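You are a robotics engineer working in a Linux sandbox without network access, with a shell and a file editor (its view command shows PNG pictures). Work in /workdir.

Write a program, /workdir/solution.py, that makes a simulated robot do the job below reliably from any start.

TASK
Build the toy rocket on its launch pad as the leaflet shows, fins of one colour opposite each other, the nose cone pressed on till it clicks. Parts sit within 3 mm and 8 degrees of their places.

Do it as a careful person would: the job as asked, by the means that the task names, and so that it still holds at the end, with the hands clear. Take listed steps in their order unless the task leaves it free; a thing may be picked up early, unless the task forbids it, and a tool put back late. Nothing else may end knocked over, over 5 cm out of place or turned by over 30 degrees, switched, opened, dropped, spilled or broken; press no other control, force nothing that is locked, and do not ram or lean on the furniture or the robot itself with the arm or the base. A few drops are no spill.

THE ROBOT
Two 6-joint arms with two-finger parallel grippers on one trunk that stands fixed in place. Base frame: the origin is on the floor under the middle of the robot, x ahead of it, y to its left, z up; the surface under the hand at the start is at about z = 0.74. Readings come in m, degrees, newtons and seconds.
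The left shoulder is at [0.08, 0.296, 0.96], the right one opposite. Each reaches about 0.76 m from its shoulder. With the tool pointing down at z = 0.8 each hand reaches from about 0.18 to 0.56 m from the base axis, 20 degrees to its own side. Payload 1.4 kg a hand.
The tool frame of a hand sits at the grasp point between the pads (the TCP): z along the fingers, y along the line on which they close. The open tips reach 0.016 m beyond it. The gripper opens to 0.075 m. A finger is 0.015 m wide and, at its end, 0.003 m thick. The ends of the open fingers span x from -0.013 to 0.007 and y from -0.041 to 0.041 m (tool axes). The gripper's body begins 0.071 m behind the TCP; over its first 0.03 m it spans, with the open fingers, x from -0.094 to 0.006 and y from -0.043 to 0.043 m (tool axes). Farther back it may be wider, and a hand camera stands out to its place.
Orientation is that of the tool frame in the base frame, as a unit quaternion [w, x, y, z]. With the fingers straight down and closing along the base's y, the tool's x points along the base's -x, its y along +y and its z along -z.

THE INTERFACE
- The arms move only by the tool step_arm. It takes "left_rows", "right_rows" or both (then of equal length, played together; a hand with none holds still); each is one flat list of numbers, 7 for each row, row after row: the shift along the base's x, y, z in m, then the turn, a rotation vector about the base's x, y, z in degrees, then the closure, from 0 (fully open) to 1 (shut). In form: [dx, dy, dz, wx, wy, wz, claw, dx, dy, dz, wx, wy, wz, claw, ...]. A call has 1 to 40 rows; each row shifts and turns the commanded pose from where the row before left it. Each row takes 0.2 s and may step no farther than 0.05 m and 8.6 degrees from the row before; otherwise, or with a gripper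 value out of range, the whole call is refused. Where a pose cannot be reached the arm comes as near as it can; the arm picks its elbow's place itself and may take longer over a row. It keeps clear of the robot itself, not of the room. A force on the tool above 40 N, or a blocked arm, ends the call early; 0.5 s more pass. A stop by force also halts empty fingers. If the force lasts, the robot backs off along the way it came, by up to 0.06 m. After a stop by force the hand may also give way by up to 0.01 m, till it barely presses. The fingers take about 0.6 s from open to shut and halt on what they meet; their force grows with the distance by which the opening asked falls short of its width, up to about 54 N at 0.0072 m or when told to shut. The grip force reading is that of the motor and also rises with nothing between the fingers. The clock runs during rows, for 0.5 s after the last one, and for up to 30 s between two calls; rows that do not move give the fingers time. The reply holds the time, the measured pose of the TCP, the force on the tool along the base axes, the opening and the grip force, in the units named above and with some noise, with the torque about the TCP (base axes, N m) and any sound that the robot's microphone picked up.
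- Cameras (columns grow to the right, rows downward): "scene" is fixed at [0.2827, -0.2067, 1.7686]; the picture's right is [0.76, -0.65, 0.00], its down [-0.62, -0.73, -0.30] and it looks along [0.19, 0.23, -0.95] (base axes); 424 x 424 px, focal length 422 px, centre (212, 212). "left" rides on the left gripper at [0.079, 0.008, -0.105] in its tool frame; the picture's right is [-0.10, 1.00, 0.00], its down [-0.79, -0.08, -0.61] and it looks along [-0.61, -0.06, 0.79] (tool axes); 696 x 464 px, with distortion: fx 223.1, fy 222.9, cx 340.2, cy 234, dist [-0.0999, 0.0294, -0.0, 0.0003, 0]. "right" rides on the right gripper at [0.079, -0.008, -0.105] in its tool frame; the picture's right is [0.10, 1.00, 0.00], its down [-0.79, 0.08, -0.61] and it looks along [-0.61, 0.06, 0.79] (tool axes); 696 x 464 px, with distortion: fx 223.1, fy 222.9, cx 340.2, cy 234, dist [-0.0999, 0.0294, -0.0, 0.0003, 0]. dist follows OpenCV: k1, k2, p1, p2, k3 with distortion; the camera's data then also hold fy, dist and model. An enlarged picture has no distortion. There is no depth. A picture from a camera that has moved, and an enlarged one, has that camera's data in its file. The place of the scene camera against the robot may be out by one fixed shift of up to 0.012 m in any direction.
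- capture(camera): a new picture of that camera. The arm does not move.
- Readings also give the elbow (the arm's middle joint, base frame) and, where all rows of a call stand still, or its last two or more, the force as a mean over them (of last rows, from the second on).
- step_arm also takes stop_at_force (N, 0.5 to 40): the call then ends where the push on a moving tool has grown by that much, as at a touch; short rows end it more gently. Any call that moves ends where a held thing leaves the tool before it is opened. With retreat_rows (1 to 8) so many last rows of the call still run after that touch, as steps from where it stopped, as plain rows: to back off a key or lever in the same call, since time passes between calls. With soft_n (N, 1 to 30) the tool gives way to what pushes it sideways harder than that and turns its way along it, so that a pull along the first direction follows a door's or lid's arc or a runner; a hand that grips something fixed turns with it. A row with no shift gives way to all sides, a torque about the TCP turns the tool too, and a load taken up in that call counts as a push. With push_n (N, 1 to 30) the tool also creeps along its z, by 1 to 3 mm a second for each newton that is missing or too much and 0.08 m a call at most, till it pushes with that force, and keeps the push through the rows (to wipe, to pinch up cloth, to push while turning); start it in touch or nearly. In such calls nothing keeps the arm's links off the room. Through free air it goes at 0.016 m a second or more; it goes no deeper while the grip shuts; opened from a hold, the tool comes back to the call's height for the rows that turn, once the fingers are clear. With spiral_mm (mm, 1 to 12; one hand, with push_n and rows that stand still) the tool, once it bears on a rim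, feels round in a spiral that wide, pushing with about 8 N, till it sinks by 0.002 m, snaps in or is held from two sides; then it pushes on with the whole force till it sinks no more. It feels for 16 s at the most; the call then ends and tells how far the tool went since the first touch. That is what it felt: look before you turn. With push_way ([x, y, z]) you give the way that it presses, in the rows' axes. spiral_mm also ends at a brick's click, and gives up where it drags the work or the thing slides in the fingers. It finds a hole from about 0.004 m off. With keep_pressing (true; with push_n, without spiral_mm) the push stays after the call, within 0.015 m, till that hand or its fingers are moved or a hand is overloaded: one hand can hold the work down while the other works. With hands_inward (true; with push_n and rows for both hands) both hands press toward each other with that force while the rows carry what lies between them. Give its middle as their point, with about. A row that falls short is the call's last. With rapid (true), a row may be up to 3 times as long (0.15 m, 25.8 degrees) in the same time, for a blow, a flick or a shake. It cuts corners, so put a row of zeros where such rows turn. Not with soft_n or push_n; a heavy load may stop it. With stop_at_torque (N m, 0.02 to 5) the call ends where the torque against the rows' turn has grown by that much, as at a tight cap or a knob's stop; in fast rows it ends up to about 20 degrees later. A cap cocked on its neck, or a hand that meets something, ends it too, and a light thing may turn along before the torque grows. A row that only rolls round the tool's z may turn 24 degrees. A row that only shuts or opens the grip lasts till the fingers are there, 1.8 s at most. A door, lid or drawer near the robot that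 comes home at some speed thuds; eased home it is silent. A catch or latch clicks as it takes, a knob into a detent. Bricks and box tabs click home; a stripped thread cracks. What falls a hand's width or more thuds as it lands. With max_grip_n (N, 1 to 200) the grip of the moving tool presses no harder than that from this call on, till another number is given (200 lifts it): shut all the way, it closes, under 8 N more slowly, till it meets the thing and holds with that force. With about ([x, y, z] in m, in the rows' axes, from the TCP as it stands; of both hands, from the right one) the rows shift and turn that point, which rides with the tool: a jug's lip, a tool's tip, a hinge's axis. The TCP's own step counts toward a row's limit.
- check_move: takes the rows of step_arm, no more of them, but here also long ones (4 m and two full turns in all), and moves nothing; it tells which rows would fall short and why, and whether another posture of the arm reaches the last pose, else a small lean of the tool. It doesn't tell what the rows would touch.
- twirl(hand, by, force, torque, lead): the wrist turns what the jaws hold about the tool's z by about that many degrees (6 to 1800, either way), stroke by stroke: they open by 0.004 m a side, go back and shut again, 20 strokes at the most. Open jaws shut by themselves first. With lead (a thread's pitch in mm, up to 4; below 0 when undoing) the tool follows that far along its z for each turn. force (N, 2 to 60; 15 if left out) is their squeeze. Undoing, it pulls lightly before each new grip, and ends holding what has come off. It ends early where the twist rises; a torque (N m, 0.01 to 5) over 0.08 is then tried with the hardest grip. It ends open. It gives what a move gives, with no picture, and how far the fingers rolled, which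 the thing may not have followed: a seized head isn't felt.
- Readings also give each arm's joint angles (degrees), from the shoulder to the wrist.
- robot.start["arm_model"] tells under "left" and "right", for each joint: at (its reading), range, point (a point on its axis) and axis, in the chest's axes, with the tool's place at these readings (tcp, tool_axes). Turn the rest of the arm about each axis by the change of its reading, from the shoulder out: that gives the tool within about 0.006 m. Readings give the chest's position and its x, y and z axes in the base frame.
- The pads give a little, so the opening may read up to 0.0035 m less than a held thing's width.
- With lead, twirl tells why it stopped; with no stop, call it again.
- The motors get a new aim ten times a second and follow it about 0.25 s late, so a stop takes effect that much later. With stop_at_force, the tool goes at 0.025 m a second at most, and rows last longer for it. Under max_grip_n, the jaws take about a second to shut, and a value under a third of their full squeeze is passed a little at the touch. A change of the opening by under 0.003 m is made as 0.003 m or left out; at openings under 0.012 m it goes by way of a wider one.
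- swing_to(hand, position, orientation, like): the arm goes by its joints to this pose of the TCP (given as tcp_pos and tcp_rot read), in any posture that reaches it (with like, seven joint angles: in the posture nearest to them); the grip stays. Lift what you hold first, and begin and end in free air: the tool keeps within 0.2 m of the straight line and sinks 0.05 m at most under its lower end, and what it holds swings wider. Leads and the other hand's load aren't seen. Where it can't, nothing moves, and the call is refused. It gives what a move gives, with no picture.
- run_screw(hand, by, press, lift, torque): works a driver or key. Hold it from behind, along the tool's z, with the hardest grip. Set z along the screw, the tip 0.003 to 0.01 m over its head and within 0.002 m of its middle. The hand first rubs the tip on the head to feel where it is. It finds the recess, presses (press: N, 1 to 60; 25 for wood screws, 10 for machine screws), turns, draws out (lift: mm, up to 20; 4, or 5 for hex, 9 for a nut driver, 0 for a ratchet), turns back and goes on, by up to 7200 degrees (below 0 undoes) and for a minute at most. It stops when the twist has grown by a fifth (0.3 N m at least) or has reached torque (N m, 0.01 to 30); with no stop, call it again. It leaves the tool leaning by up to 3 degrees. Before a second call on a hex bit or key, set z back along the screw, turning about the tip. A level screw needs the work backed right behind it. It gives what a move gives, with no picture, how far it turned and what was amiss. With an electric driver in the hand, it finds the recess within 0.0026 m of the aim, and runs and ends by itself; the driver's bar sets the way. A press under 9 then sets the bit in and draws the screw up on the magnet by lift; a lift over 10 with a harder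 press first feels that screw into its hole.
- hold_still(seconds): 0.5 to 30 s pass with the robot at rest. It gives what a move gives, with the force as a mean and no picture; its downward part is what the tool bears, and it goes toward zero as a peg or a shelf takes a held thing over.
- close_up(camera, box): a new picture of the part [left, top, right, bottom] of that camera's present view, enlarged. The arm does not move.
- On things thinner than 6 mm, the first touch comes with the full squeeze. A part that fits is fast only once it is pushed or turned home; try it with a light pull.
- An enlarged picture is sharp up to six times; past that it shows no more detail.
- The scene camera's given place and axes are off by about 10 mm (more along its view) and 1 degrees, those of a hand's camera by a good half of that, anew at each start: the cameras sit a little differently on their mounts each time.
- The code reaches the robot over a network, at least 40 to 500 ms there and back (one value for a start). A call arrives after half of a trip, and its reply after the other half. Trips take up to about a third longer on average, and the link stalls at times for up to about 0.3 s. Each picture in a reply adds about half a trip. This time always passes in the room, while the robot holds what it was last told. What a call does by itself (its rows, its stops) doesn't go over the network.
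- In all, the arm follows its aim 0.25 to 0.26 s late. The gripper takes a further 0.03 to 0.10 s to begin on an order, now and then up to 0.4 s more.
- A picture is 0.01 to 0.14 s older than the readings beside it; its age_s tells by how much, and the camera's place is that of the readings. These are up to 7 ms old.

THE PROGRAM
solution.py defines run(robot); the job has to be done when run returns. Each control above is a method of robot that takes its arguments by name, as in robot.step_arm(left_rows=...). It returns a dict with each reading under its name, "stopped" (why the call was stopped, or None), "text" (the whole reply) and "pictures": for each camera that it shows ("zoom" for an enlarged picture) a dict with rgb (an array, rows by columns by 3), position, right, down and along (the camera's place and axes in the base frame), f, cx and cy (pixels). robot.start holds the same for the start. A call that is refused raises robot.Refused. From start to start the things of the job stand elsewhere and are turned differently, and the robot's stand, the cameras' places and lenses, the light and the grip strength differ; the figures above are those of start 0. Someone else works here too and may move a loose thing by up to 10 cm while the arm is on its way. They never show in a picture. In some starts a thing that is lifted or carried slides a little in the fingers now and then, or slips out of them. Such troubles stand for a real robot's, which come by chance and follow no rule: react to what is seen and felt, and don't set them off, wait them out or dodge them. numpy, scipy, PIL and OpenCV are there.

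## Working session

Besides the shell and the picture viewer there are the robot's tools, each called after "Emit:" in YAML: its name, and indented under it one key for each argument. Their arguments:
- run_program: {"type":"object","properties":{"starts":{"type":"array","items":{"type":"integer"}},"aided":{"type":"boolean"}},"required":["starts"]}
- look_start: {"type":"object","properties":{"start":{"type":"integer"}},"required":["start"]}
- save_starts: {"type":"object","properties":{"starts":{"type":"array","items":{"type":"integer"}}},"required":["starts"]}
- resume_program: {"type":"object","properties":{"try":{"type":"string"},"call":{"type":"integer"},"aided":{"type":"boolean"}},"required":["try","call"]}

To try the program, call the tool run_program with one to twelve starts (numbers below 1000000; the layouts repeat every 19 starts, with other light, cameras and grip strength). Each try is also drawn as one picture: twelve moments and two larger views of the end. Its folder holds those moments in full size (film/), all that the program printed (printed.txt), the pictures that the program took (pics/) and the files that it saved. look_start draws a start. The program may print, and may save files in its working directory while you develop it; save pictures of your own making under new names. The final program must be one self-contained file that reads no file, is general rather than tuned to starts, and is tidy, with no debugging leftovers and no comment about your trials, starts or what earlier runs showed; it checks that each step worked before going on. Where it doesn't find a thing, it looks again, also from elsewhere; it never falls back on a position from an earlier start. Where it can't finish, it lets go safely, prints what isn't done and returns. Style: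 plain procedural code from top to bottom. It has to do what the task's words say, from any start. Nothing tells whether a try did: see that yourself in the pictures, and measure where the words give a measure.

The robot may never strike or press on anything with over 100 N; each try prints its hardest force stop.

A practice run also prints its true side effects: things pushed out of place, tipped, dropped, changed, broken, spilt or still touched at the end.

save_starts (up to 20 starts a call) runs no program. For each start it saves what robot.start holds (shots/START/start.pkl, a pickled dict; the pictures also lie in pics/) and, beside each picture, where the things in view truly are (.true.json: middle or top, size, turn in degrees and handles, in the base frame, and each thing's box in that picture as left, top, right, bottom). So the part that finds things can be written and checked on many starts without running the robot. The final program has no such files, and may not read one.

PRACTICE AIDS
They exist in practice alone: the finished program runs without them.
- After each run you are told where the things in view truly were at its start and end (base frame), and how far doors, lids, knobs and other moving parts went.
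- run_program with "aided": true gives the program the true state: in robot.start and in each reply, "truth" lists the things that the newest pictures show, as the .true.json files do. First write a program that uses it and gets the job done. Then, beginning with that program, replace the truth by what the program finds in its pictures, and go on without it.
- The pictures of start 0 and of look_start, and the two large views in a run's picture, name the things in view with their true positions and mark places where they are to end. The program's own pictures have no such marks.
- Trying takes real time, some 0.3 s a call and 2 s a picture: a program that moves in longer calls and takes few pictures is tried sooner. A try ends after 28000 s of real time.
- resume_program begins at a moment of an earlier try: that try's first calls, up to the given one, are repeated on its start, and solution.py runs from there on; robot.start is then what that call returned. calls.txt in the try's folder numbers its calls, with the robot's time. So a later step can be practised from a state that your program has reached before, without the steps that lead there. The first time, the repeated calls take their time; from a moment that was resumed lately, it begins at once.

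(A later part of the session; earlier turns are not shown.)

```bash
cd /workdir/dev && cat p6_grip.py
```

```text
from p5_survey import *


# ---------------------------------------------------------------- choosing a grip
# A grip is the tool's pose in the axes of the thing. Grips are offered as (cost, arm, grip), and the places
# where a thing may end by a function of the arm and the grip that gives (cost, pose of the thing).

def backed(T, distance):
    """The tool's pose drawn back from T, half way between straight up and along its fingers."""
    way = UP - T[:3, 2]
    return shifted(T, distance * unit(way - T[:3, 1] * (way @ T[:3, 1])))


def upright(point, yaw=0):
    return pose(rz(yaw), point)


def width_between(shape, grip):
    """How wide the shape is where the pads meet it."""
    probes = block((-4, 0, 4), np.arange(-40, 40, 0.4), np.arange(-4, 15, 3)) * MM
    points = apply(grip, probes)
    inside = np.any([(points @ planes[:, :3].T + planes[:, 3]).max(1) < 0.0002 for planes in shape["solids"]], axis=0)
    return np.ptp(probes[inside, 1]) if inside.any() else 0.0


def opening_for(width):
    """How wide to open the fingers round something of this width."""
    return min(0.075, 0.017 + 1.35 * width)


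def strain(room, arm, goal, opening, but, floor=None):
    """How unfit a pose is: infinite if out of reach, and growing as the room round the arm gets tight."""
    q = posture(arm, goal)
    if q is None:
        return np.inf
    free = clearance(room, arm, q, opening, None, but, floor, alone=True)
    return 3 * ramp(joint_room(arm, q), 15, 3) ** 2 + max(0, 0.02 - free) / 0.005 + 20 * (free < 0.004)


def floor_for(room, thing, T):
    """How low the fingers may go to grip the thing at this pose. For a flat fin they touch the board."""
    return min(room["floor"], foot_of(thing["shape"], T)) - 0.012 * (is_fin(thing) and tilt(T) > 45)


def best_target(room, arm, name, grip, targets, bound=np.inf):
    """The target that suits this grip best, with its cost."""
    thing, best = room["things"][name], (bound, None)
    opening = opening_for(width_between(thing["shape"], grip))
    options = [(cost + room["doubt"] * room["dice"].random(), target) for cost, target in targets(arm, grip)]
    for cost, target in sorted(options, key=lambda t: t[0]):
        for goal in (target @ grip, shifted(target @ grip, 0.025 * UP), backed(target @ grip, 0.04)):
            if cost < best[0]:
                cost += strain(room, arm, goal, opening, [name, *rocket_parts(room)], floor_for(room, thing, target)) / 2
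        best = min(best, (cost, target), key=lambda b: b[0])
    return best


def plan_grip(room, name, grips, targets=None):
    """The best of the grips for both taking the thing and bringing it to one of its targets.
    After a failure, chance has a say, so that another way is tried."""
    thing, best = room["things"][name], (np.inf, None, None)
    grips = [(cost + room["doubt"] * room["dice"].random(), arm, grip) for cost, arm, grip in grips]
    for cost, arm, grip in sorted(grips, key=lambda g: g[0]):
        for back in (0, 0.025, 0.06):
            if cost < best[0]:
                cost += strain(room, arm, backed(thing["T"] @ grip, back), opening_for(width_between(thing["shape"], grip)),
                               [name], floor_for(room, thing, thing["T"])) / (1 + (back > 0))
        if targets and cost < best[0]:
            extra, target = best_target(room, arm, name, grip, targets, best[0] - cost)
            cost += np.inf if target is None else extra
        best = min(best, (cost, arm, grip), key=lambda b: b[0])
    note("plan", name, best[0], *([best[1]["side"], (thing["T"] @ best[2])[:3, 2], best[2][:3, 3] * 1e3] if best[1] else []))  # DEV
    return best


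def top_grips(room, name, height, leans, cost=0):
    """Grips across a round, standing thing from above."""
    T = room["things"][name]["T"]
    level = turn_onto(T[:3, 2], UP * np.sign(T[2, 2])) @ T[:3, :3]
    return [(cost + abs(aside) / 30 + abs(lean - leans[0]) / 20, arm,
             pose(level.T @ hand_turn(bearing(arm, T[:3, 3]) + aside, lean), [0, 0, height]))
            for arm in room["arms"] for aside in (0, -20, 20, -40, 40, -65, 65, -90, 90) for lean in leans]


def side_grips(room, name, height):
    """Grips across a round thing that lies on its side."""
    T, grips = room["things"][name]["T"], []
    for flip, lean, roll in block((0, 180), (-30, -22, -12, 0, 12, 25, 35, 45), (0, -18, 18)):
        tool = pose(hand_turn(heading(T[:3, 2]) + flip, lean) @ rx(roll), apply(T, height * UP))
        grips.append((abs(lean) / 60 + abs(roll) / 8, inv(T) @ tool @ pose(p=[0, 0, -0.004 - abs(roll) / 3000])))
    return [(cost, arm, grip) for arm in room["arms"] for cost, grip in grips]


def rail_grips(room):
    """Grips across the rails of the standing hub."""
    T = room["things"]["hub"]["T"]
    return [(abs(wrapped(heading(T[:3, 0]) + yaw - bearing(arm, T[:3, 3]))) / 50 + abs(lean - 25) / 20, arm,
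             pose(hand_turn(yaw, lean), [0, 0, 0.04]))
            for arm in room["arms"] for yaw in (0, 90, 180, 270) for lean in (25, 15, 35, 5, -5, -15)]


def face_grips(room):
    """The right hand's grips on a fin's faces, which leave its root free."""
    return [(abs(lean - 35) / 10, room["arms"][1], pose(hand_turn(180, lean), [x, 0, 0.032]))
            for lean, x in ((35, 0.026), (25, 0.028), (45, 0.025), (17, 0.0305), (10, 0.033))]


def edge_grips(room, name):
    """Grips from above on the root and the tip of a fin that is not in the holder."""
    T, grips = room["things"][name]["T"], []
    slope = turn_onto(T[:3, 0] * [1, 1, 0], T[:3, 0])
    for side, lean, height in block((-90, 90), (5, 15, -5, 25, -15), (0.008, 0.013)):
        tool = pose(slope @ hand_turn(heading(T[:3, 0]) + side, lean), apply(T, [0.022, 0, height]) + 0.011 * UP)
        grips.append((abs(lean) / 10 + 100 * height + 12 * (tilt(T) < 65), inv(T) @ tool))
    return [(cost, arm, grip) for arm in room["arms"] for cost, grip in grips]


def grips_for(room, name):
    """The ways to take the named part as it stands or lies."""
    thing = room["things"][name]
    slant = tilt(thing["T"])
    if is_fin(thing):
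        return face_grips(room) * int(slant < 65) + edge_grips(room, name) * int(not thing["on"])
    if slant > 140:
        return top_grips(room, name, 0.02, (45, 55, -30))
    if slant > 45:
        return side_grips(room, name, dict(pad=0.05, hub=0.036, tube=0.068, cone=0.027)[name])
    if name == "hub":
        return rail_grips(room) + top_grips(room, name, 0.069, (20, 5, -10, -22), 2)
    leans = dict(pad=(30, 20, 40, 50), tube=(28, 20, 36, 10), cone=(25, 15, 35, 45))
    return top_grips(room, name, dict(pad=0.062, tube=0.078, cone=0.03)[name], leans[name])


def spun_targets(T, step=15, centre=None, lean=100):
    """Targets for a thing that may end at this pose, or turned by so many steps about the vertical.
    The best are those where the hand faces away from its shoulder and doesn't lean far."""
    centre = T[:3, 3] if centre is None else centre
    options = [turned(T, rz(yaw), centre) for yaw in range(0, 360, step)]

    def targets(arm, grip):
        tools = [(option @ grip, option) for option in options]
        return [(abs(wrapped(heading(tool[:3, 1]) - 90 - bearing(arm, centre))) / 40 + max(0, 115 - tilt(tool)) / 10, option)
                for tool, option in tools if tilt(tool) > 180 - lean]
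    return targets


def free_place(room, name, radius, near):
    """A place on the board for the named thing, near the given one and clear of the others."""
    best, others = (np.inf,), loose_things(room, [name])
    for x in np.arange(0.28, 0.5, 0.01):
        for y in np.arange(-0.2, 0.3, 0.01):
            cost = size((np.array([x, y]) - near) * [1 + (x < 0.365) + (x > 0.445), 1])
            if cost < best[0]:
                ball = np.array([[x, y, room["floor"] + z, radius] for z in (0.002, 0.02, 0.04)])
                gaps = np.array([distance_to(thing, ball) for thing in others])
                inside = cv2.pointPolygonTest(room["board"], (x, y), True) - radius
                cost += 1.5 * np.sum((0.04 - gaps).clip(0)) + 10 * np.sum((0.015 - gaps).clip(0))
                best = min(best, (cost + 5 * max(0, 0.003 - inside), x, y))
    note("free place", name, np.array(best))  # DEV
    return np.array([best[1], best[2], room["floor"]])


def handy_targets(room, name):
    """Targets on free parts of the board from where the thing is easily taken: standing if that can be
    done, or else lying across the arm's way, and in another way than it has lain there.
    A standing fin points its tip at the right arm. As a last resort, a held thing goes down as it hangs."""
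    thing = room["things"][name]
    shape, before, middle = thing["shape"], thing["T"], middle_of(thing)
    sides = (-0.17, 0.23) if middle[1] < -0.1 and not is_fin(thing) else (0.23, -0.17)
    sites = [free_place(room, name, 0.056 if name == "pad" else 0.04, (0.37, y)) for y in sides]

    def bother(T, site):
        if is_fin(thing) and tilt(T) < 45:
            return abs(wrapped(heading(-T[:3, 0]) - bearing(room["arms"][1], site))) / 8 + 25 * (site[1] > 0.1)
        outward = np.sign(site[1] - room["things"]["pad"]["T"][1, 3])
        ways = np.array([0, 180]) if is_fin(thing) else np.array([90, 240]) * outward
        same = size(middle[:2] - site[:2]) < 0.05 and T[:3, 2] @ before[:3, 2] > 0.8
        lying = 10 * (name != "cone") + 10 * same + np.abs(wrapped(heading(T[:3, 2]) - ways)).min() / 15
        return lying * (tilt(T) > 45) + 15 * (site is sites[1])

    def targets(arm, grip):
        spin, options = (heading(grip[:3, 1]) + 90) * shape["round"], []
        slants = [(0, slant @ rz(flip - spin)) for slant in shape["rests"] if slant[2, 2] > -0.5
                  for flip in ((0, 180) if slant[2, 2] < 0.9 and not is_fin(thing) else (0,))]
        for extra, slant in slants + [(40, hand_turn(0, 25) @ grip[:3, :3].T)] * (arm["holds"] == name):
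            for site in sites:
                T = pose(slant, site - [*(slant @ shape["middle"])[:2], foot_of(shape, pose(slant))])
                spun = spun_targets(T, centre=site, lean=80)(arm, grip)
                options += [(extra + cost + bother(option, site), option) for cost, option in spun]
        return options
    return targets


# ---------------------------------------------------------------- taking and putting down

def back_off(arm, distance):
    """Draws the hand back, and towards the shoulder if it must."""
    here = tool_pose(arm)
    for drift in (0, 0.3, 0.7):
        goal = shifted(backed(here, distance), drift * distance * unit(arm["points"][1] - here[:3, 3]))
        if tool_line(arm, arm["q"], goal):
            return glide(arm, goal, free=False)


def get_clear(room, arm):
    """Takes the hand out of a tight place. From among the parts it goes upwards; else the way that gives room."""
    here, load, outward = tool_pose(arm), load_of(room, arm), np.array([0, side_of(arm), 0])
    if clearance(room, arm, arm["q"], load=load) > 0.02:
        return
    ways = [UP, UP - here[:3, 2], UP + outward, UP + unit(arm["points"][1] - here[:3, 3]), outward]
    paths = [path for path in (tool_line(arm, arm["q"], shifted(here, 0.06 * unit(way)), 0.007) for way in ways) if path]
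    if clearance(room, arm, arm["q"], load=load, alone=True) > 0.004:
        paths.sort(key=lambda path: -min(0.015, clearance(room, arm, path[-1], load=load)))
    if paths:
        follow(arm, paths[0], free=False)


def close_on(room, arm, name, grip, force=30):
    """Brings the open fingers round the thing and shuts them."""
    thing, helper = room["things"][name], arm["other"]
    width = width_between(thing["shape"], grip)
    if not helper["holds"]:
        go_home(room, helper)
    set_jaws(arm, opening_for(width))
    travel(room, arm, backed(thing["T"] @ grip, 0.06))
    for back in (0.022, 0):
        before = thing["T"]
        if thing["on"] and is_fin(thing):
            proud = stands_proud(room, spot(room, arm, thing["on"][0], beside=name), name)
            if proud == np.inf:
                raise Trouble("the %s is not where it was" % name)
            thing["T"] = thing["T"] @ pose(p=proud * UP * (proud > 0.002))
        else:
            spot(room, arm, name)
        thing["T"] = nearest_alike(thing["shape"], thing["T"], before)
        settle(arm, backed(thing["T"] @ grip, back), 0.002 if back else 0.0012, free=back > 0)
    note("at grip", name, gap(tool_pose(arm), thing["T"] @ grip)[:3] * 1e3)  # DEV
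    relax(arm)
    set_jaws(arm, 0, force)
    note("width", arm["width"] * 1e3, "of", width * 1e3, arm["reply"][arm["side"] + "_finger_force"])  # DEV
    if abs(arm["width"] - width + 0.001) > min(0.1 * width + 0.0015, 0.0045):
        set_jaws(arm, opening_for(width))
        back_off(arm, 0.05)
        raise Trouble("the fingers have missed the %s" % name)
    arm.update(holds=name, grip=inv(tool_pose(arm)) @ thing["T"], held_width=arm["width"])
    thing["sightings"] = []


def held_pose(arm):
    return tool_pose(arm) @ arm["grip"]


def carry_to(arm, T):
    """The tool's pose that puts the held thing at this pose."""
    return T @ inv(arm["grip"])


def carry(room, arm, T):
    """Brings the held thing to this pose, with the other arm out of the way."""
    go_home(room, arm["other"])
    travel(room, arm, carry_to(arm, T))


def centred(arm, shape, T):
    """The pose nearest to T at which the thing is midway between the fingers and square to them."""
    across, middle = tool_pose(arm)[:3, 1], apply(T, shape["middle"])
    axis = T[:3, np.abs(across @ T[:3, :3]).argmax() if "fin" in shape else 2]
    along = across * (axis @ across)
    T = turned(T, turn_onto(axis, along if "fin" in shape else axis - along), middle)
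    return shifted(T, across * ((tool_pose(arm)[:3, 3] - middle) @ across))


def see_held(room, arm):
    """Looks how the held thing sits in the fingers, for it may have slid or swung between them.
    Tells whether it is seen there."""
    thing, tool, fits = room["things"][arm["holds"]], tool_pose(arm), []
    thing["T"] = centred(arm, thing["shape"], held_pose(arm))
    view = photograph(arm, middle_of(thing) - 0.008 * UP, 2.2 * (thing["shape"]["reach"] + 0.016))
    for sunk, angle in [(0, 0), (0.014, 0), (0.028, 0), (0, 15), (0, -15), (0.014, 25), (0.014, -25),
                        (0, 35), (0, -35), (0, 60), (0, -60)]:
        guess = turned(shifted(thing["T"], -sunk * UP), turn(tool[:3, 1] * angle * DEG), tool[:3, 3])
        fits.append(sight(room, view, arm["holds"], centred(arm, thing["shape"], guess), 0.011 if angle == 0 else 0.018))
        if fits[-1][1] > 0.65:
            break
    T, score = best_fit(fits)
    if score > 0.45:
        thing["T"], arm["grip"] = T, inv(tool) @ T
    return score > 0.45


def held_well(room, arm):
    """Looks whether the held thing is still well between the pads. A fin is held by their tips."""
    thing = room["things"][arm["holds"]]
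    return see_held(room, arm) and distance_to(thing, np.r_[tool_pose(arm)[:3, 3], 0][None]) < 0.007 + 0.009 * is_fin(thing)


def take(room, name, plan):
    """Picks the thing up as planned. Gives the arm."""
    _, arm, grip = plan
    if arm is None:
        raise Trouble("no hand can take the %s" % name)
    close_on(room, arm, name, grip, 200 if name == "pad" else 30)
    room["things"][name].update(on=None, raised=0.0)
    arm["lift"] = 3.5 * (name == "pad")
    raised = shifted(tool_pose(arm), (0.055 if is_fin(room["things"][name]) else 0.035) * UP)
    glide(arm, raised if tool_line(arm, arm["q"], raised) else backed(tool_pose(arm), 0.035), 0.007, free=False)
    if not see_held(room, arm):
        raise Trouble("the %s can't be seen in the fingers" % name)
    return arm


def target_for(room, arm, targets):
    """The best target for the held thing, or None if the arm reaches none."""
    note("target", arm["holds"], best_target(room, arm, arm["holds"], inv(arm["grip"]), targets)[0])  # DEV
    return best_target(room, arm, arm["holds"], inv(arm["grip"]), targets)[1]


def let_go(room, arm, retreat=0.05):
    """Opens the fingers without strain and draws the hand back."""
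    thing = room["things"][arm["holds"]]
    arm["lift"] = 0.0
    relax(arm)
    thing["T"], arm["holds"] = held_pose(arm), None
    if thing["on"] and not is_fin(thing):
        base, place = thing["on"]
        thing["on"] = base, upright(place[:3, 3], heading((inv(room["things"][base]["T"]) @ thing["T"])[:3, 0]))
    carry_along(room)
    set_jaws(arm, opening_for(arm["width"]))
    back_off(arm, retreat)


def put_down(room, arm, targets=None):
    """Sets the held thing on the board at the best of the targets, or else in a handy way. One that
    isn't seen in the fingers goes down in steps till it is felt to touch."""
    name = arm["holds"]
    targets = targets or handy_targets(room, name)
    for _ in range(3):
        target, grip = target_for(room, arm, targets), arm["grip"]
        if target is None:
            raise Trouble("the %s can't be set down" % name)
        carry(room, arm, shifted(target, 0.035 * UP))
        seen = see_held(room, arm)
        slip = gap(inv(grip), inv(arm["grip"]))
        if size(slip[:3]) < 0.006 and size(slip[3:]) < 7 * DEG:
            break
    for height in [0.008] if seen else np.arange(0.028, 0, -0.007):
        settle(arm, carry_to(arm, shifted(target, height * UP)), 0.003, 3, free=seen)
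        if held_pose(arm)[2, 3] > target[2, 3] + height + 0.004:
            break
    glide(arm, carry_to(arm, shifted(target, (height - 0.012) * UP)), 0.005, free=False)
    note("put down", gap(held_pose(arm), target) / [MM, MM, MM, DEG, DEG, DEG])  # DEV
    let_go(room, arm)
    spot(room, arm, name)


def fetch(room, name, targets):
    """Takes the part so that it can be brought to one of the targets. Where no grip serves well for
    that, the part is first set down in a handier way. Gives the arm and the target."""
    for detours in range(4):
        arm = holding(room, name)
        if not arm:
            grips = grips_for(room, name)
            plan = direct = plan_grip(room, name, grips, targets)
            if direct[0] > 6 + 8 * detours:
                detour = plan_grip(room, name, grips, handy_targets(room, name))
                plan = detour if detour[0] + 2 < direct[0] else direct
            arm = take(room, name, plan)
            if plan is not direct:
                put_down(room, arm)
                continue
        target = target_for(room, arm, targets)
        if target is not None:
            return arm, target
        put_down(room, arm)
    raise Trouble("the %s can't be brought to its place" % name)


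def hand_over(room, name):
    """The left hand holds a fin by its edges. It offers the fin to the right hand, which takes it by its faces."""
    left, right = room["arms"]
    best = (np.inf,)
    for yaw, lean, roll in block((-100, -70, -40), (25, 45, 65), range(-120, 121, 20)):
        offer = pose(hand_turn(yaw, lean) @ rz(roll), [0.36, 0.02, 0.95])
        burden = strain(room, left, offer, 0.07, []) + strain(room, left, offer @ pose(p=-0.04 * UP), 0.07, [])
        for cost, _, grip in face_grips(room)[:3]:
            goal = offer @ left["grip"] @ grip
            if burden + cost < best[0]:
                cost += burden + strain(room, right, goal, 0.022, []) + strain(room, right, backed(goal, 0.06), 0.022, [])
                best = min(best, (cost, offer, grip), key=lambda b: b[0])
    note("hand over", best[0])  # DEV
    if best[0] > 20:
        return put_down(room, left)
    go_home(room, right)
    travel(room, left, best[1])
    see_held(room, left)
    close_on(room, right, name, best[2])
    left["holds"] = None
    set_jaws(left, 0.06)
    glide(left, tool_pose(left) @ pose(p=-0.04 * UP), free=False)
    go_home(room, left)
    see_held(room, right)


def fetch_fin(room, name):
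    """Gets the fin into the right hand, held by its faces. One that is held by its edges is handed over,
    if the left hand's fingers leave room for that, or else set down anew."""
    left, right = room["arms"]
    for _ in range(6):
        if left["holds"] and abs(left["grip"][2, 1]) > 0.85:
            hand_over(room, name)
        elif left["holds"]:
            put_down(room, left)
        elif right["holds"] and right["width"] > 0.02:
            put_down(room, right)
        elif right["holds"]:
            return
        else:
            grips = [(cost + 5 * (arm is right), arm, grip) for cost, arm, grip in grips_for(room, name)]
            take(room, name, plan_grip(room, name, grips))
    raise Trouble("the %s can't be taken by its faces" % name)
```

```bash
cd /workdir/dev && cat p8_job.py p7_fit.py
```

```text
from p7_fit import *


# ---------------------------------------------------------------- the leaflet's steps

PAD_TOP, POST_TOP = 0.0142, 0.085  # over the pad's foot
FLANGE_TOP, RAIL_TOP, TUBE_SEAT, SPIGOT_TOP = 0.0035, 0.0497, 0.0505, 0.0655  # over the hub's foot
CONE_SEAT, TUBE_TOP = 0.0825, 0.094  # over the tube's foot
SLOT_RADIUS = 0.01645


def place_pad(room, within=0.025):
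    """Sets the pad down where both hands can work on it, unless it stands within so many metres of there."""
    pad, site = room["things"]["pad"], free_place(room, "pad", 0.056, (0.39, 0.04))
    if holding(room, "pad") or tilt(pad["T"]) > 3 or size(pad["T"][:2, 3] - site[:2]) > within:
        if holding(room, "hub"):
            put_down(room, holding(room, "hub"))
        targets = spun_targets(upright(site))
        arm = holding(room, "pad") or take(room, "pad", plan_grip(room, "pad", grips_for(room, "pad"), targets))
        put_down(room, arm, targets)
    if tilt(pad["T"]) > 4:
        raise Trouble("the pad doesn't stand level")


def destine(room, arm, base, place):
    """Takes note where on the base part the held part is to go."""
    room["things"][arm["holds"]].update(seat=(base, place), worker=arm)


def fasten(room, name):
    """Takes note that the part is in its seat."""
    thing = room["things"][name]
    base, place = thing["seat"]
    thing.update(on=(base, place), raised=room["things"][base]["raised"] + place[2, 3], sightings=[])
    carry_along(room)


def inspect(room, name):
    """How far a mounted part stands above its place. If neither hand's camera finds it there, it is not mounted."""
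    thing = room["things"][name]
    worker = thing["worker"]
    for arm in (worker["other"], worker):
        if arm is worker or size(tool_pose(arm)[:3, 3] - middle_of(thing)) > 0.22:
            go_home(room, arm["other"])
            aside = 35 * (arm is worker and is_fin(thing))
            look_from(room, arm, middle_of(thing), bearing(arm, middle_of(thing)) + aside, 45, 0.24)
        proud = stands_proud(room, spot(room, arm, thing["on"][0], beside=name), name)
        if proud < np.inf:
            return proud
    thing.update(on=None, raised=0.0)
    raise Trouble("the %s is not in its place" % name)


def press_home(room, name, forces):
    """Checks that the mounted part is all the way down, and presses it there if it is not."""
    for _ in range(3):
        if inspect(room, name) < 0.0016:
            return
        _, arm, grip = plan_grip(room, name, grips_for(room, name))
        if arm is None:
            break
        close_on(room, arm, name, grip, 200)
        for force in forces:
            bear_down(arm, force)
        let_go(room, arm)
        room["things"][name]["worker"] = arm
    raise Trouble("the %s won't go all the way down" % name)


def slot_way(room):
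    """The heading at which a slot faces the right arm."""
    return bearing(room["arms"][1], room["things"]["pad"]["T"][:3, 3]) + 180


def mount_hub(room):
    """Slides the hub down the post, with a slot towards the right arm, and looks that it is down."""
    hub, pad = room["things"]["hub"], room["things"]["pad"]
    if not hub["on"]:
        place_pad(room, 0.05)
        arm, target = fetch(room, "hub", spun_targets(upright(apply(pad["T"], POST_TOP * UP), slot_way(room)), 90, lean=40))
        destine(room, arm, "pad", upright(PAD_TOP * UP))
        mouth = upright(POST_TOP * UP, heading((inv(pad["T"]) @ target)[:3, 0]))
        ease_in(room, arm, "pad", mouth, 0.22)
        if slide_down(room, arm, "pad", mouth, (0.03, 0.05, POST_TOP - PAD_TOP + 0.002)) < 0.025:
            raise Trouble("the hub won't slide down the post")
        fasten(room, "hub")
        let_go(room, arm)
    arm = hub["worker"]
    go_home(room, arm["other"])
    look_from(room, arm, middle_of(hub), bearing(arm, middle_of(hub)), 30, 0.22)
    view = spot(room, arm, "pad", beside="hub")
    T, score = sight(room, view, "hub", hub["T"])
    note("hub on pad", (inv(pad["T"]) @ T)[:3, 3] * 1e3)  # DEV
    if score < GOOD or size((inv(pad["T"]) @ T)[:3, 3] - PAD_TOP * UP) > 0.005:
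        hub.update(on=None, raised=0.0)
        raise Trouble("the hub is not down on the pad")
    record(room, hub, view, T, score)


def slot_place(slot):
    """The pose on the hub of a fin in this slot."""
    return upright(FLANGE_TOP * UP, 90 * slot) @ pose(p=[SLOT_RADIUS, 0, 0])


def slots_taken(room):
    """The colour of the fin in each of the hub's slots that has one."""
    fins = [rider for rider in riders_of(room, room["things"]["hub"]) if is_fin(rider)]
    return {round(heading(fin["on"][1][:3, 0]) / 90) % 4: fin["shape"]["paint"] for fin in fins}


def slot_colours(room, view, slot):
    """Votes for what the view shows in this slot: a yellow fin, a blue one or none."""
    hub, eye = room["things"]["hub"], view["T"][:3, 3]
    blade = block(np.arange(9, 42, 2), [0], np.arange(3, 43, 2))
    points = apply(hub["T"] @ slot_place(slot), blade[blade[:, 0] + blade[:, 2] < 56] * MM)
    hiders = [(shape, T, 1) for shape, T in [*hiders_of(room, "hub"), (hub["shape"], hub["T"])] if "fin" not in shape]
    hiders += [(fin_shape("blue"), hub["T"] @ slot_place(slot + k), 9) for k in (1, 2, 3)]
    for shape, T, far in hiders:
        points = points[~blocked(shape["solids"], apply(inv(T), eye), apply(inv(T), points), far, -0.001)]
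    u, v = project(view, points).astype(int).T
    inside = (u >= 0) & (u < view["rgb"].shape[1]) & (v >= 0) & (v < view["rgb"].shape[0])
    shares = {paint: cv2.dilate(paint_share(view["rgb"], paint), np.ones((7, 7)))[v[inside], u[inside]]
              for paint in ("yellow", "blue")}
    return {None: np.sum(1 - np.maximum(*shares.values())), **{paint: share.sum() for paint, share in shares.items()}}


def see_slots(room, arm):
    """Looks how the hub is turned. Its quarters look alike but for the fins in them."""
    view, taken = spot(room, arm, "hub", 0.02), slots_taken(room)
    votes = [slot_colours(room, view, slot) for slot in range(4)]
    scores = [sum(votes[(slot + quarter) % 4][taken.get(slot)] for slot in range(4)) + 25 * (quarter == 0)
              for quarter in range(4)]
    note("quarters", np.array(scores), taken, np.array([list(v.values()) for v in votes]).round().astype(int).tolist())  # DEV
    for fin in filter(is_fin, riders_of(room, room["things"]["hub"])):
        fin["on"] = "hub", pose(rz(90 * np.argmax(scores))) @ fin["on"][1]
    carry_along(room)


def slot_angle(room, slot):
    """How far the hub has to turn for this slot to face the right arm."""
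    return wrapped(slot_way(room) - heading(room["things"]["hub"]["T"][:3, 0]) - 90 * slot)


def slot_for(room, name):
    """The slot opposite the other fin of this colour, or else the free one that is nearest to hand."""
    taken, paint = slots_taken(room), room["things"][name]["shape"]["paint"]
    return min((slot for slot in range(4) if slot not in taken),
               key=lambda slot: (taken.get((slot + 2) % 4) != paint, abs(slot_angle(room, slot))))


def plan_turn(room, angle, arms):
    """The best way (cost, arm, grip, sweep) to turn the hub by its spigot through this angle, or half of it."""
    hub, best = room["things"]["hub"], (np.inf, None, None, 0)
    centre, level = hub["T"][:3, 3], turn_onto(hub["T"][:3, 2], UP) @ hub["T"][:3, :3]
    for arm in arms:
        for sweep in (angle, angle - 360 * np.sign(angle), angle / 2):
            for aside, lean in block((0, -20, 20), (13, 3), [0])[:, :2]:
                grip = pose(level.T @ hand_turn(bearing(arm, centre) + aside - sweep / 2, lean), [0, 0, SPIGOT_TOP + 0.004])
                cost = abs(sweep) / 90 + abs(aside) / 40 + (side_of(arm) > 0) + (lean < 10) + 5 * (abs(sweep) < abs(angle))
                for share, back in ((0, 0), (0, 0.06), (0.5, 0), (1, 0), (1, 0.03)):
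                    if cost < best[0]:
                        goal = turned(backed(hub["T"] @ grip, back), rz(share * sweep), centre)
                        cost += strain(room, arm, goal, 0.056, rocket_parts(room))
                best = min(best, (cost, arm, grip, sweep), key=lambda b: b[0])
    note("turn hub", best[0], best[1] and best[1]["side"], best[3])  # DEV
    return best


def present_slot(room, name):
    """Turns the hub on the post till the slot for this fin faces the right arm."""
    hub = room["things"]["hub"]
    for _ in range(4):
        angle = slot_angle(room, slot_for(room, name))
        if abs(angle) < 12:
            return
        _, arm, grip, sweep = plan_turn(room, angle, [arm for arm in room["arms"] if not arm["holds"]])
        if arm is None:
            break
        go_home(room, arm["other"])
        close_on(room, arm, "hub", grip, 20)
        start, centre, path = shifted(tool_pose(arm), 0.001 * UP), apply(hub["T"], SPIGOT_TOP * UP), [arm["q"]]
        for share in eased(int(abs(sweep) / 5) + 3):
            q = joints_for(arm, turned(start, rz(share * sweep), centre), path[-1])
            path.append(path[-1] if q is None or joint_room(arm, q) < 2 else q)
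        follow(arm, path[1:], free=False)
        let_go(room, arm, 0.03)
        see_slots(room, arm)
    raise Trouble("the hub won't turn")


def mount_fin(room, name):
    """Slides the fin down its slot."""
    arm = room["arms"][1]
    if name not in rocket_parts(room):
        present_slot(room, name)
        fetch_fin(room, name)
        place = slot_place(slot_for(room, name))
        mouth = shifted(place, (RAIL_TOP - FLANGE_TOP) * UP)
        destine(room, arm, "hub", place)
        thread(room, arm, "hub", mouth, -4, 0.001, 0.115, 3)
        if slide_down(room, arm, "hub", mouth, (0.015, 0.027, 0.038, RAIL_TOP - FLANGE_TOP + 0.002)) < 0.012:
            raise Trouble("the %s won't slide down its slot" % name)
        fasten(room, name)
        let_go(room, arm, 0.04)
    press_home(room, name, (5, 9))


def mount_tube(room):
    """Pushes the tube, stripes up, over the hub's spigot."""
    hub = room["things"]["hub"]
    if not room["things"]["tube"]["on"]:
        arm, target = fetch(room, "tube", spun_targets(upright(apply(hub["T"], SPIGOT_TOP * UP)), 10, lean=40))
        spin = pose(rz(heading(inv(arm["grip"])[:3, 1]) + 90))
        arm["grip"] = arm["grip"] @ spin
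        mouth = upright(SPIGOT_TOP * UP, heading((inv(hub["T"]) @ target @ spin)[:3, 0]))
        destine(room, arm, "hub", upright(TUBE_SEAT * UP))
        thread(room, arm, "hub", mouth, 7, 0.0025, 0.16, 4)
        slide_down(room, arm, "hub", mouth, (0.007, SPIGOT_TOP - TUBE_SEAT + 0.004))
        fasten(room, "tube")
        let_go(room, arm, 0.04)
    press_home(room, "tube", (8, 16, 24))


def clicked(room):
    return any(arm["clicked"] for arm in room["arms"])


def forget_clicks(room):
    for arm in room["arms"]:
        arm["clicked"] = False


def mount_cone(room):
    """Stands the cone in the tube's mouth, by a grip that leaves the tube in view."""
    tube = room["things"]["tube"]
    places = spun_targets(upright(apply(tube["T"], (TUBE_TOP - 0.005) * UP)))

    def targets(arm, grip):
        hides_tube = (grip @ arm["mount"])[2, 2] < -0.8
        return [(cost + 9 * hides_tube, T) for cost, T in places(arm, grip)]
    arm, target = fetch(room, "cone", targets)
    mouth = upright(TUBE_TOP * UP, heading((inv(tube["T"]) @ target)[:3, 0]))
    destine(room, arm, "tube", upright(CONE_SEAT * UP))
    forget_clicks(room)
    ease_in(room, arm, "tube", mouth, 0.17)
    fasten(room, "cone")
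    let_go(room, arm)


def press_cone(room):
    """Puts the cone in the tube and presses it from above, harder and harder till it clicks."""
    cone = room["things"]["cone"]
    if not cone["on"]:
        mount_cone(room)
    elif inspect(room, "cone") > 0.004:
        forget_clicks(room)
    if not clicked(room):
        _, arm, grip = plan_grip(room, "cone", grips_for(room, "cone"))
        if arm is None:
            raise Trouble("no hand can press the cone")
        close_on(room, arm, "cone", grip, 200)
        for force in (8, 14, 20, 26, 31, 35):
            if not arm["clicked"]:
                bear_down(arm, force)
        let_go(room, arm)
        cone["worker"] = arm
    if inspect(room, "cone") > 0.004 or not clicked(room):
        raise Trouble("the cone won't click")


# ---------------------------------------------------------------- the job

def free_hands(room):
    """After a trouble: lets go of mounted parts, lifts the others clear, and finds out whether they are still held.
    A part that was lost right over its seat may have dropped into it. One that is held badly is set down."""
    for arm in sorted(room["arms"][::(-1) ** room["doubt"]], key=lambda arm: bool(arm["holds"])):
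        name = arm["holds"]
        thing = room["things"].get(name)
        relax(arm)
        if name in rocket_parts(room)[1:]:
            let_go(room, arm)
        elif name and arm["width"] < 0.5 * arm["held_width"]:
            base, place = thing.get("seat", ("pad", pose(p=[1, 0, 0])))
            over_seat = size(gap(held_pose(arm), room["things"][base]["T"] @ place)[:2]) < 0.012
            thing["T"], arm["holds"], arm["lift"] = None, None, 0.0
            if over_seat:
                fasten(room, name)
        get_clear(room, arm)
    for arm in room["arms"]:
        if arm["holds"] and (not held_well(room, arm) or room["doubt"] == 3):
            put_down(room, arm)
        elif not arm["holds"]:
            set_jaws(arm, 0.05)


def look_again(room):
    """Finds everything anew."""
    free_hands(room)
    survey(room)
    hub, arm = room["things"]["hub"], room["arms"][1]
    if hub["on"]:
        find_fins(room)
        go_home(room, room["arms"][0])
        look_from(room, arm, middle_of(hub), bearing(arm, middle_of(hub)), 25, 0.26)
        see_slots(room, arm)


def attempt(room, step, *arguments):
    """Tries the step a few times, and looks at everything anew in between. Tells whether it is done."""
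    for count in range(7):
        room["doubt"] = max(0, count - 1)
        try:
            if count:
                look_again(room)
            step(room, *arguments)
            return True
        except (Trouble, room["arms"][0]["robot"].Refused) as trouble:
            print("Trouble:", trouble)
            note("TROUBLE", trouble)  # DEV
    return False


def clear_hands(room):
    """Sets down whatever is still held and takes the hands away."""
    for arm in room["arms"]:
        if arm["holds"] in rocket_parts(room)[1:]:
            let_go(room, arm)
        elif arm["holds"]:
            put_down(room, arm)
    for arm in sorted(room["arms"], key=lambda arm: -tool_pose(arm)[2, 3]):
        go_home(room, arm)


def run(robot):
    room = new_room(robot)
    steps = [("finding the parts", survey), ("setting the pad down", place_pad), ("the hub", mount_hub),
             ("finding the fins", find_fins), *(("the " + name, mount_fin, name) for name in FINS),
             ("the body tube", mount_tube), ("the nose cone", press_cone)]
    room, steps = resumed(robot, room, steps)  # DEV
    while steps and attempt(room, *steps[0][1:]):
        steps.pop(0)
        checkpoint(room, str(10 - len(steps)))  # DEV
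    attempt(room, clear_hands)
    print("Not done: " + ", ".join(step[0] for step in steps) if steps else "The rocket is built.")
from p6_grip import *


# ---------------------------------------------------------------- fitting one part to another

def sight_joint(room, arm, base, point, extent):
    """Sees the held part and the part that it goes on in the same pictures, so that their offset is exact.
    The pictures show so many metres round the point, which is in the axes of that part."""
    thing, seat, views = room["things"][arm["holds"]], room["things"][base], []
    shape, seat["sightings"] = thing["shape"], []
    for eye in (arm["other"], arm):
        thing["T"] = held_pose(arm)
        view = photograph(eye, apply(seat["T"], point), extent)
        T, score = sight(room, view, base, seat["T"])
        if score < GOOD:
            raise Trouble("the %s is not where it was" % base)
        record(room, seat, view, T, score)
        views.append((view, inv(seat["T"]) @ view["T"]))
    for view, relative in views:
        view["T"] = seat["T"] @ relative
    views, hiders = [view for view, _ in views], hiders_of(room, arm["holds"])
    guess = centred(arm, shape, held_pose(arm))
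    starts = [centred(arm, shape, T) for view in views for T, _ in (fit([view], shape, guess, (0.004, 2), hiders=hiders),
                                                                    locate(view, shape, [guess], 0.011, (0.004, 2), hiders))]
    for _ in range(2):
        T, score = best_fit(fit(views, shape, start, (0.003, 1), (6, 5, 4, 3, 3), hiders, lenient=True) for start in starts)
        starts = [T @ pose(p=rise * UP) for rise in (0, 0.003, -0.003)]
    for view in views: shown(view, shape, T, score, hiders)  # DEV
    T = nearest_alike(shape, T, held_pose(arm))
    note("  part", score, gap(held_pose(arm), T) / [MM, MM, MM, DEG, DEG, DEG], (inv(tool_pose(arm)) @ T)[:3, 3] * 1e3)  # DEV
    if score < 0.4:
        raise Trouble("the %s doesn't sit in the fingers as it did" % arm["holds"])
    thing["T"], arm["grip"] = T, inv(tool_pose(arm)) @ T


def watch_with_other_hand(room, arm, point):
    """Takes the free hand's camera to look at the point, as squarely across the working hand as it can."""
    helper = arm["other"]
    yaw = bearing(helper, point)
    set_jaws(helper, 0.02)
    look_from(room, helper, point, yaw + np.clip(wrapped(heading(tool_pose(arm)[:3, 1]) - yaw, 180), -25, 25), 45, 0.24)


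def offset_from(arm, T):
    """Where the held thing is, in the axes of this pose."""
    return (inv(T) @ held_pose(arm))[:3, 3]
def off(arm, T):  # DEV
    return np.r_[offset_from(arm, T) * 1e3, turn_vector((inv(T) @ held_pose(arm))[:3, :3]) / DEG].round(2)  # DEV


def rate_of(arm, joint, T):
    """How the held thing moves, in the axes of this pose, for each radian of the joint."""
    there = tool_pose(arm, arm["q"] + 0.01 * np.eye(6)[joint]) @ arm["grip"]
    return ((inv(T) @ there)[:3, 3] - offset_from(arm, T)) / 0.01


def trim_sideways(arm, mouth, aside):
    """Rolls the wrist, which moves the held thing sideways more finely than any other joint can."""
    wanted = arm["q"][5] + np.clip((aside - offset_from(arm, mouth)[1]) / rate_of(arm, 5, mouth)[1], -4 * DEG, 4 * DEG)
    for count in range(6):
        if abs(arm["q"][5] - wanted) < 0.25 * DEG:
            break
        arm["slack"][int(wanted > arm["q"][5]), 5] += 0.5 * (wanted - arm["q"][5]) * (count > 0)
        follow(arm, [np.r_[arm["q"][:5], wanted]], free=False)
    note("trim", count, "left", (arm["q"][5] - wanted) / DEG)  # DEV


def feel_in(arm, mouth, nudge):
    """Lowers the held thing on the mouth by the shoulder alone. While it bears there, the wrist
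    slides it forward, so that its low side catches the edge and it sinks in."""
    height, rate, aims = offset_from(arm, mouth)[2], rate_of(arm, 1, mouth)[2], []
    for step in range(13):
        depth = np.interp(step, [0, 3, 8, 12], [0.001 - height, 0.002, 0.004, 0.008])
        aim = arm["q"] + arm["slack"].mean(0)
        aim[1] += np.ptp(arm["slack"][:, 1]) / 2 - (height + depth) / rate
        aim[3] -= np.interp(step, [3, 8, 11], [0, nudge, 0]) * DEG
        aims.append(aim)
    q = arm["q"]  # DEV
    play(arm, aims + aims[-1:] * 3)
    note("felt", (arm["q"] - q) / DEG, arm["reply"][arm["side"] + "_ft_force"])  # DEV
    relax(arm)


def thread(room, arm, base, mouth, pitch, short, extent, nudge):
    """Starts the held part into a close fit that has no lead-in. The mouth is in the axes of the base
    part, its x towards the arm. The part comes down pitched and a little short of it."""
    seat, point = room["things"][base], mouth[:3, 3]
    carry(room, arm, seat["T"] @ mouth @ pose(ry(pitch), [0.008, 0, 0.018]))
    watch_with_other_hand(room, arm, apply(seat["T"], point))
    sight_joint(room, arm, base, point, extent)
    note("first seen", off(arm, seat["T"] @ mouth))  # DEV
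    for aside in (0, 0, 0.4, -0.4, 0, 0.8, -0.8, 0):
        for _ in range(4):
            settle(arm, carry_to(arm, seat["T"] @ mouth @ pose(ry(pitch), [short - 0.001, 0, 0.003])), 0.001, 3)
            relax(arm)
            sight_joint(room, arm, base, point, extent)
            (x, y, z), rate = offset_from(arm, seat["T"] @ mouth), rate_of(arm, 1, seat["T"] @ mouth)
            note("hover", off(arm, seat["T"] @ mouth), "lands", (x - z * rate[0] / rate[2]) * 1e3)  # DEV
            if abs(y) < 0.002 and 0.0008 < z < 0.005 and abs(x - z * rate[0] / rate[2] - short) < 0.00125:
                break
        trim_sideways(arm, seat["T"] @ mouth, aside * MM)
        feel_in(arm, seat["T"] @ mouth, nudge)
        sight_joint(room, arm, base, point, extent)
        x, y, z = offset_from(arm, seat["T"] @ mouth)
        note("DOWN", arm["holds"], aside, off(arm, seat["T"] @ mouth), arm["reply"][arm["side"] + "_ft_force"])  # DEV
        if z < -0.0015 and np.hypot(x, y) < 0.002:
            return
        glide(arm, shifted(tool_pose(arm), (0.009 - min(z, 0)) * UP), free=False)
    raise Trouble("the %s won't go onto the %s" % (arm["holds"], base))


def slide_down(room, arm, base, mouth, depths):
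    """Guides the part down by stages, as far as it follows. Gives the depth that it has reached."""
    for depth in depths:
        goal = room["things"][base]["T"] @ mouth @ pose(p=-depth * UP)
        glide(arm, carry_to(arm, goal), 0.004, free=False)
        note("slide", depth, off(arm, goal), arm["reply"][arm["side"] + "_ft_force"])  # DEV
        if offset_from(arm, goal)[2] > 0.008:
            break
    return depth - offset_from(arm, goal)[2]


def ease_in(room, arm, base, mouth, extent):
    """Starts the held part, upright, into a fit that has a lead-in."""
    seat, point = room["things"][base], mouth[:3, 3]
    carry(room, arm, seat["T"] @ shifted(mouth, 0.022 * UP))
    watch_with_other_hand(room, arm, apply(seat["T"], point))
    sight_joint(room, arm, base, point, extent)
    note("first seen", off(arm, seat["T"] @ mouth))  # DEV
    for _ in range(4):
        for _ in range(4):
            settle(arm, carry_to(arm, seat["T"] @ shifted(mouth, 0.004 * UP)), 0.0008, 3)
            sight_joint(room, arm, base, point, extent)
            note("hover", off(arm, seat["T"] @ mouth))  # DEV
            if size(offset_from(arm, seat["T"] @ mouth)[:2]) < 0.0018:
                break
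        slide_down(room, arm, base, mouth, (0.006, 0.014))
        relax(arm)
        sight_joint(room, arm, base, point, extent)
        note("DOWN", arm["holds"], off(arm, seat["T"] @ mouth))  # DEV
        x, y, z = offset_from(arm, seat["T"] @ mouth)
        if z < -0.005 and np.hypot(x, y) < 0.004:
            return
        glide(arm, shifted(tool_pose(arm), (0.012 - min(z, 0)) * UP), free=False)
    raise Trouble("the %s won't go onto the %s" % (arm["holds"], base))


def bear_down(arm, force, rows=6):
    """Presses straight down, more and more up to this force."""
    start = arm["q"] + arm["slack"].mean(0)
    lead = pushing(arm, arm["q"], -UP * force)
    lead += np.ptp(arm["slack"], axis=0) / 2 * np.sign(lead) * ramp(np.abs(lead), 0, 2 * DEG)
    play(arm, [start + share * lead for share in eased(rows)] + [start + lead] * 2)
    note("bear", force, arm["reply"][arm["side"] + "_ft_force"], (arm["q"] + arm["slack"].mean(0) - start) / DEG)  # DEV
```

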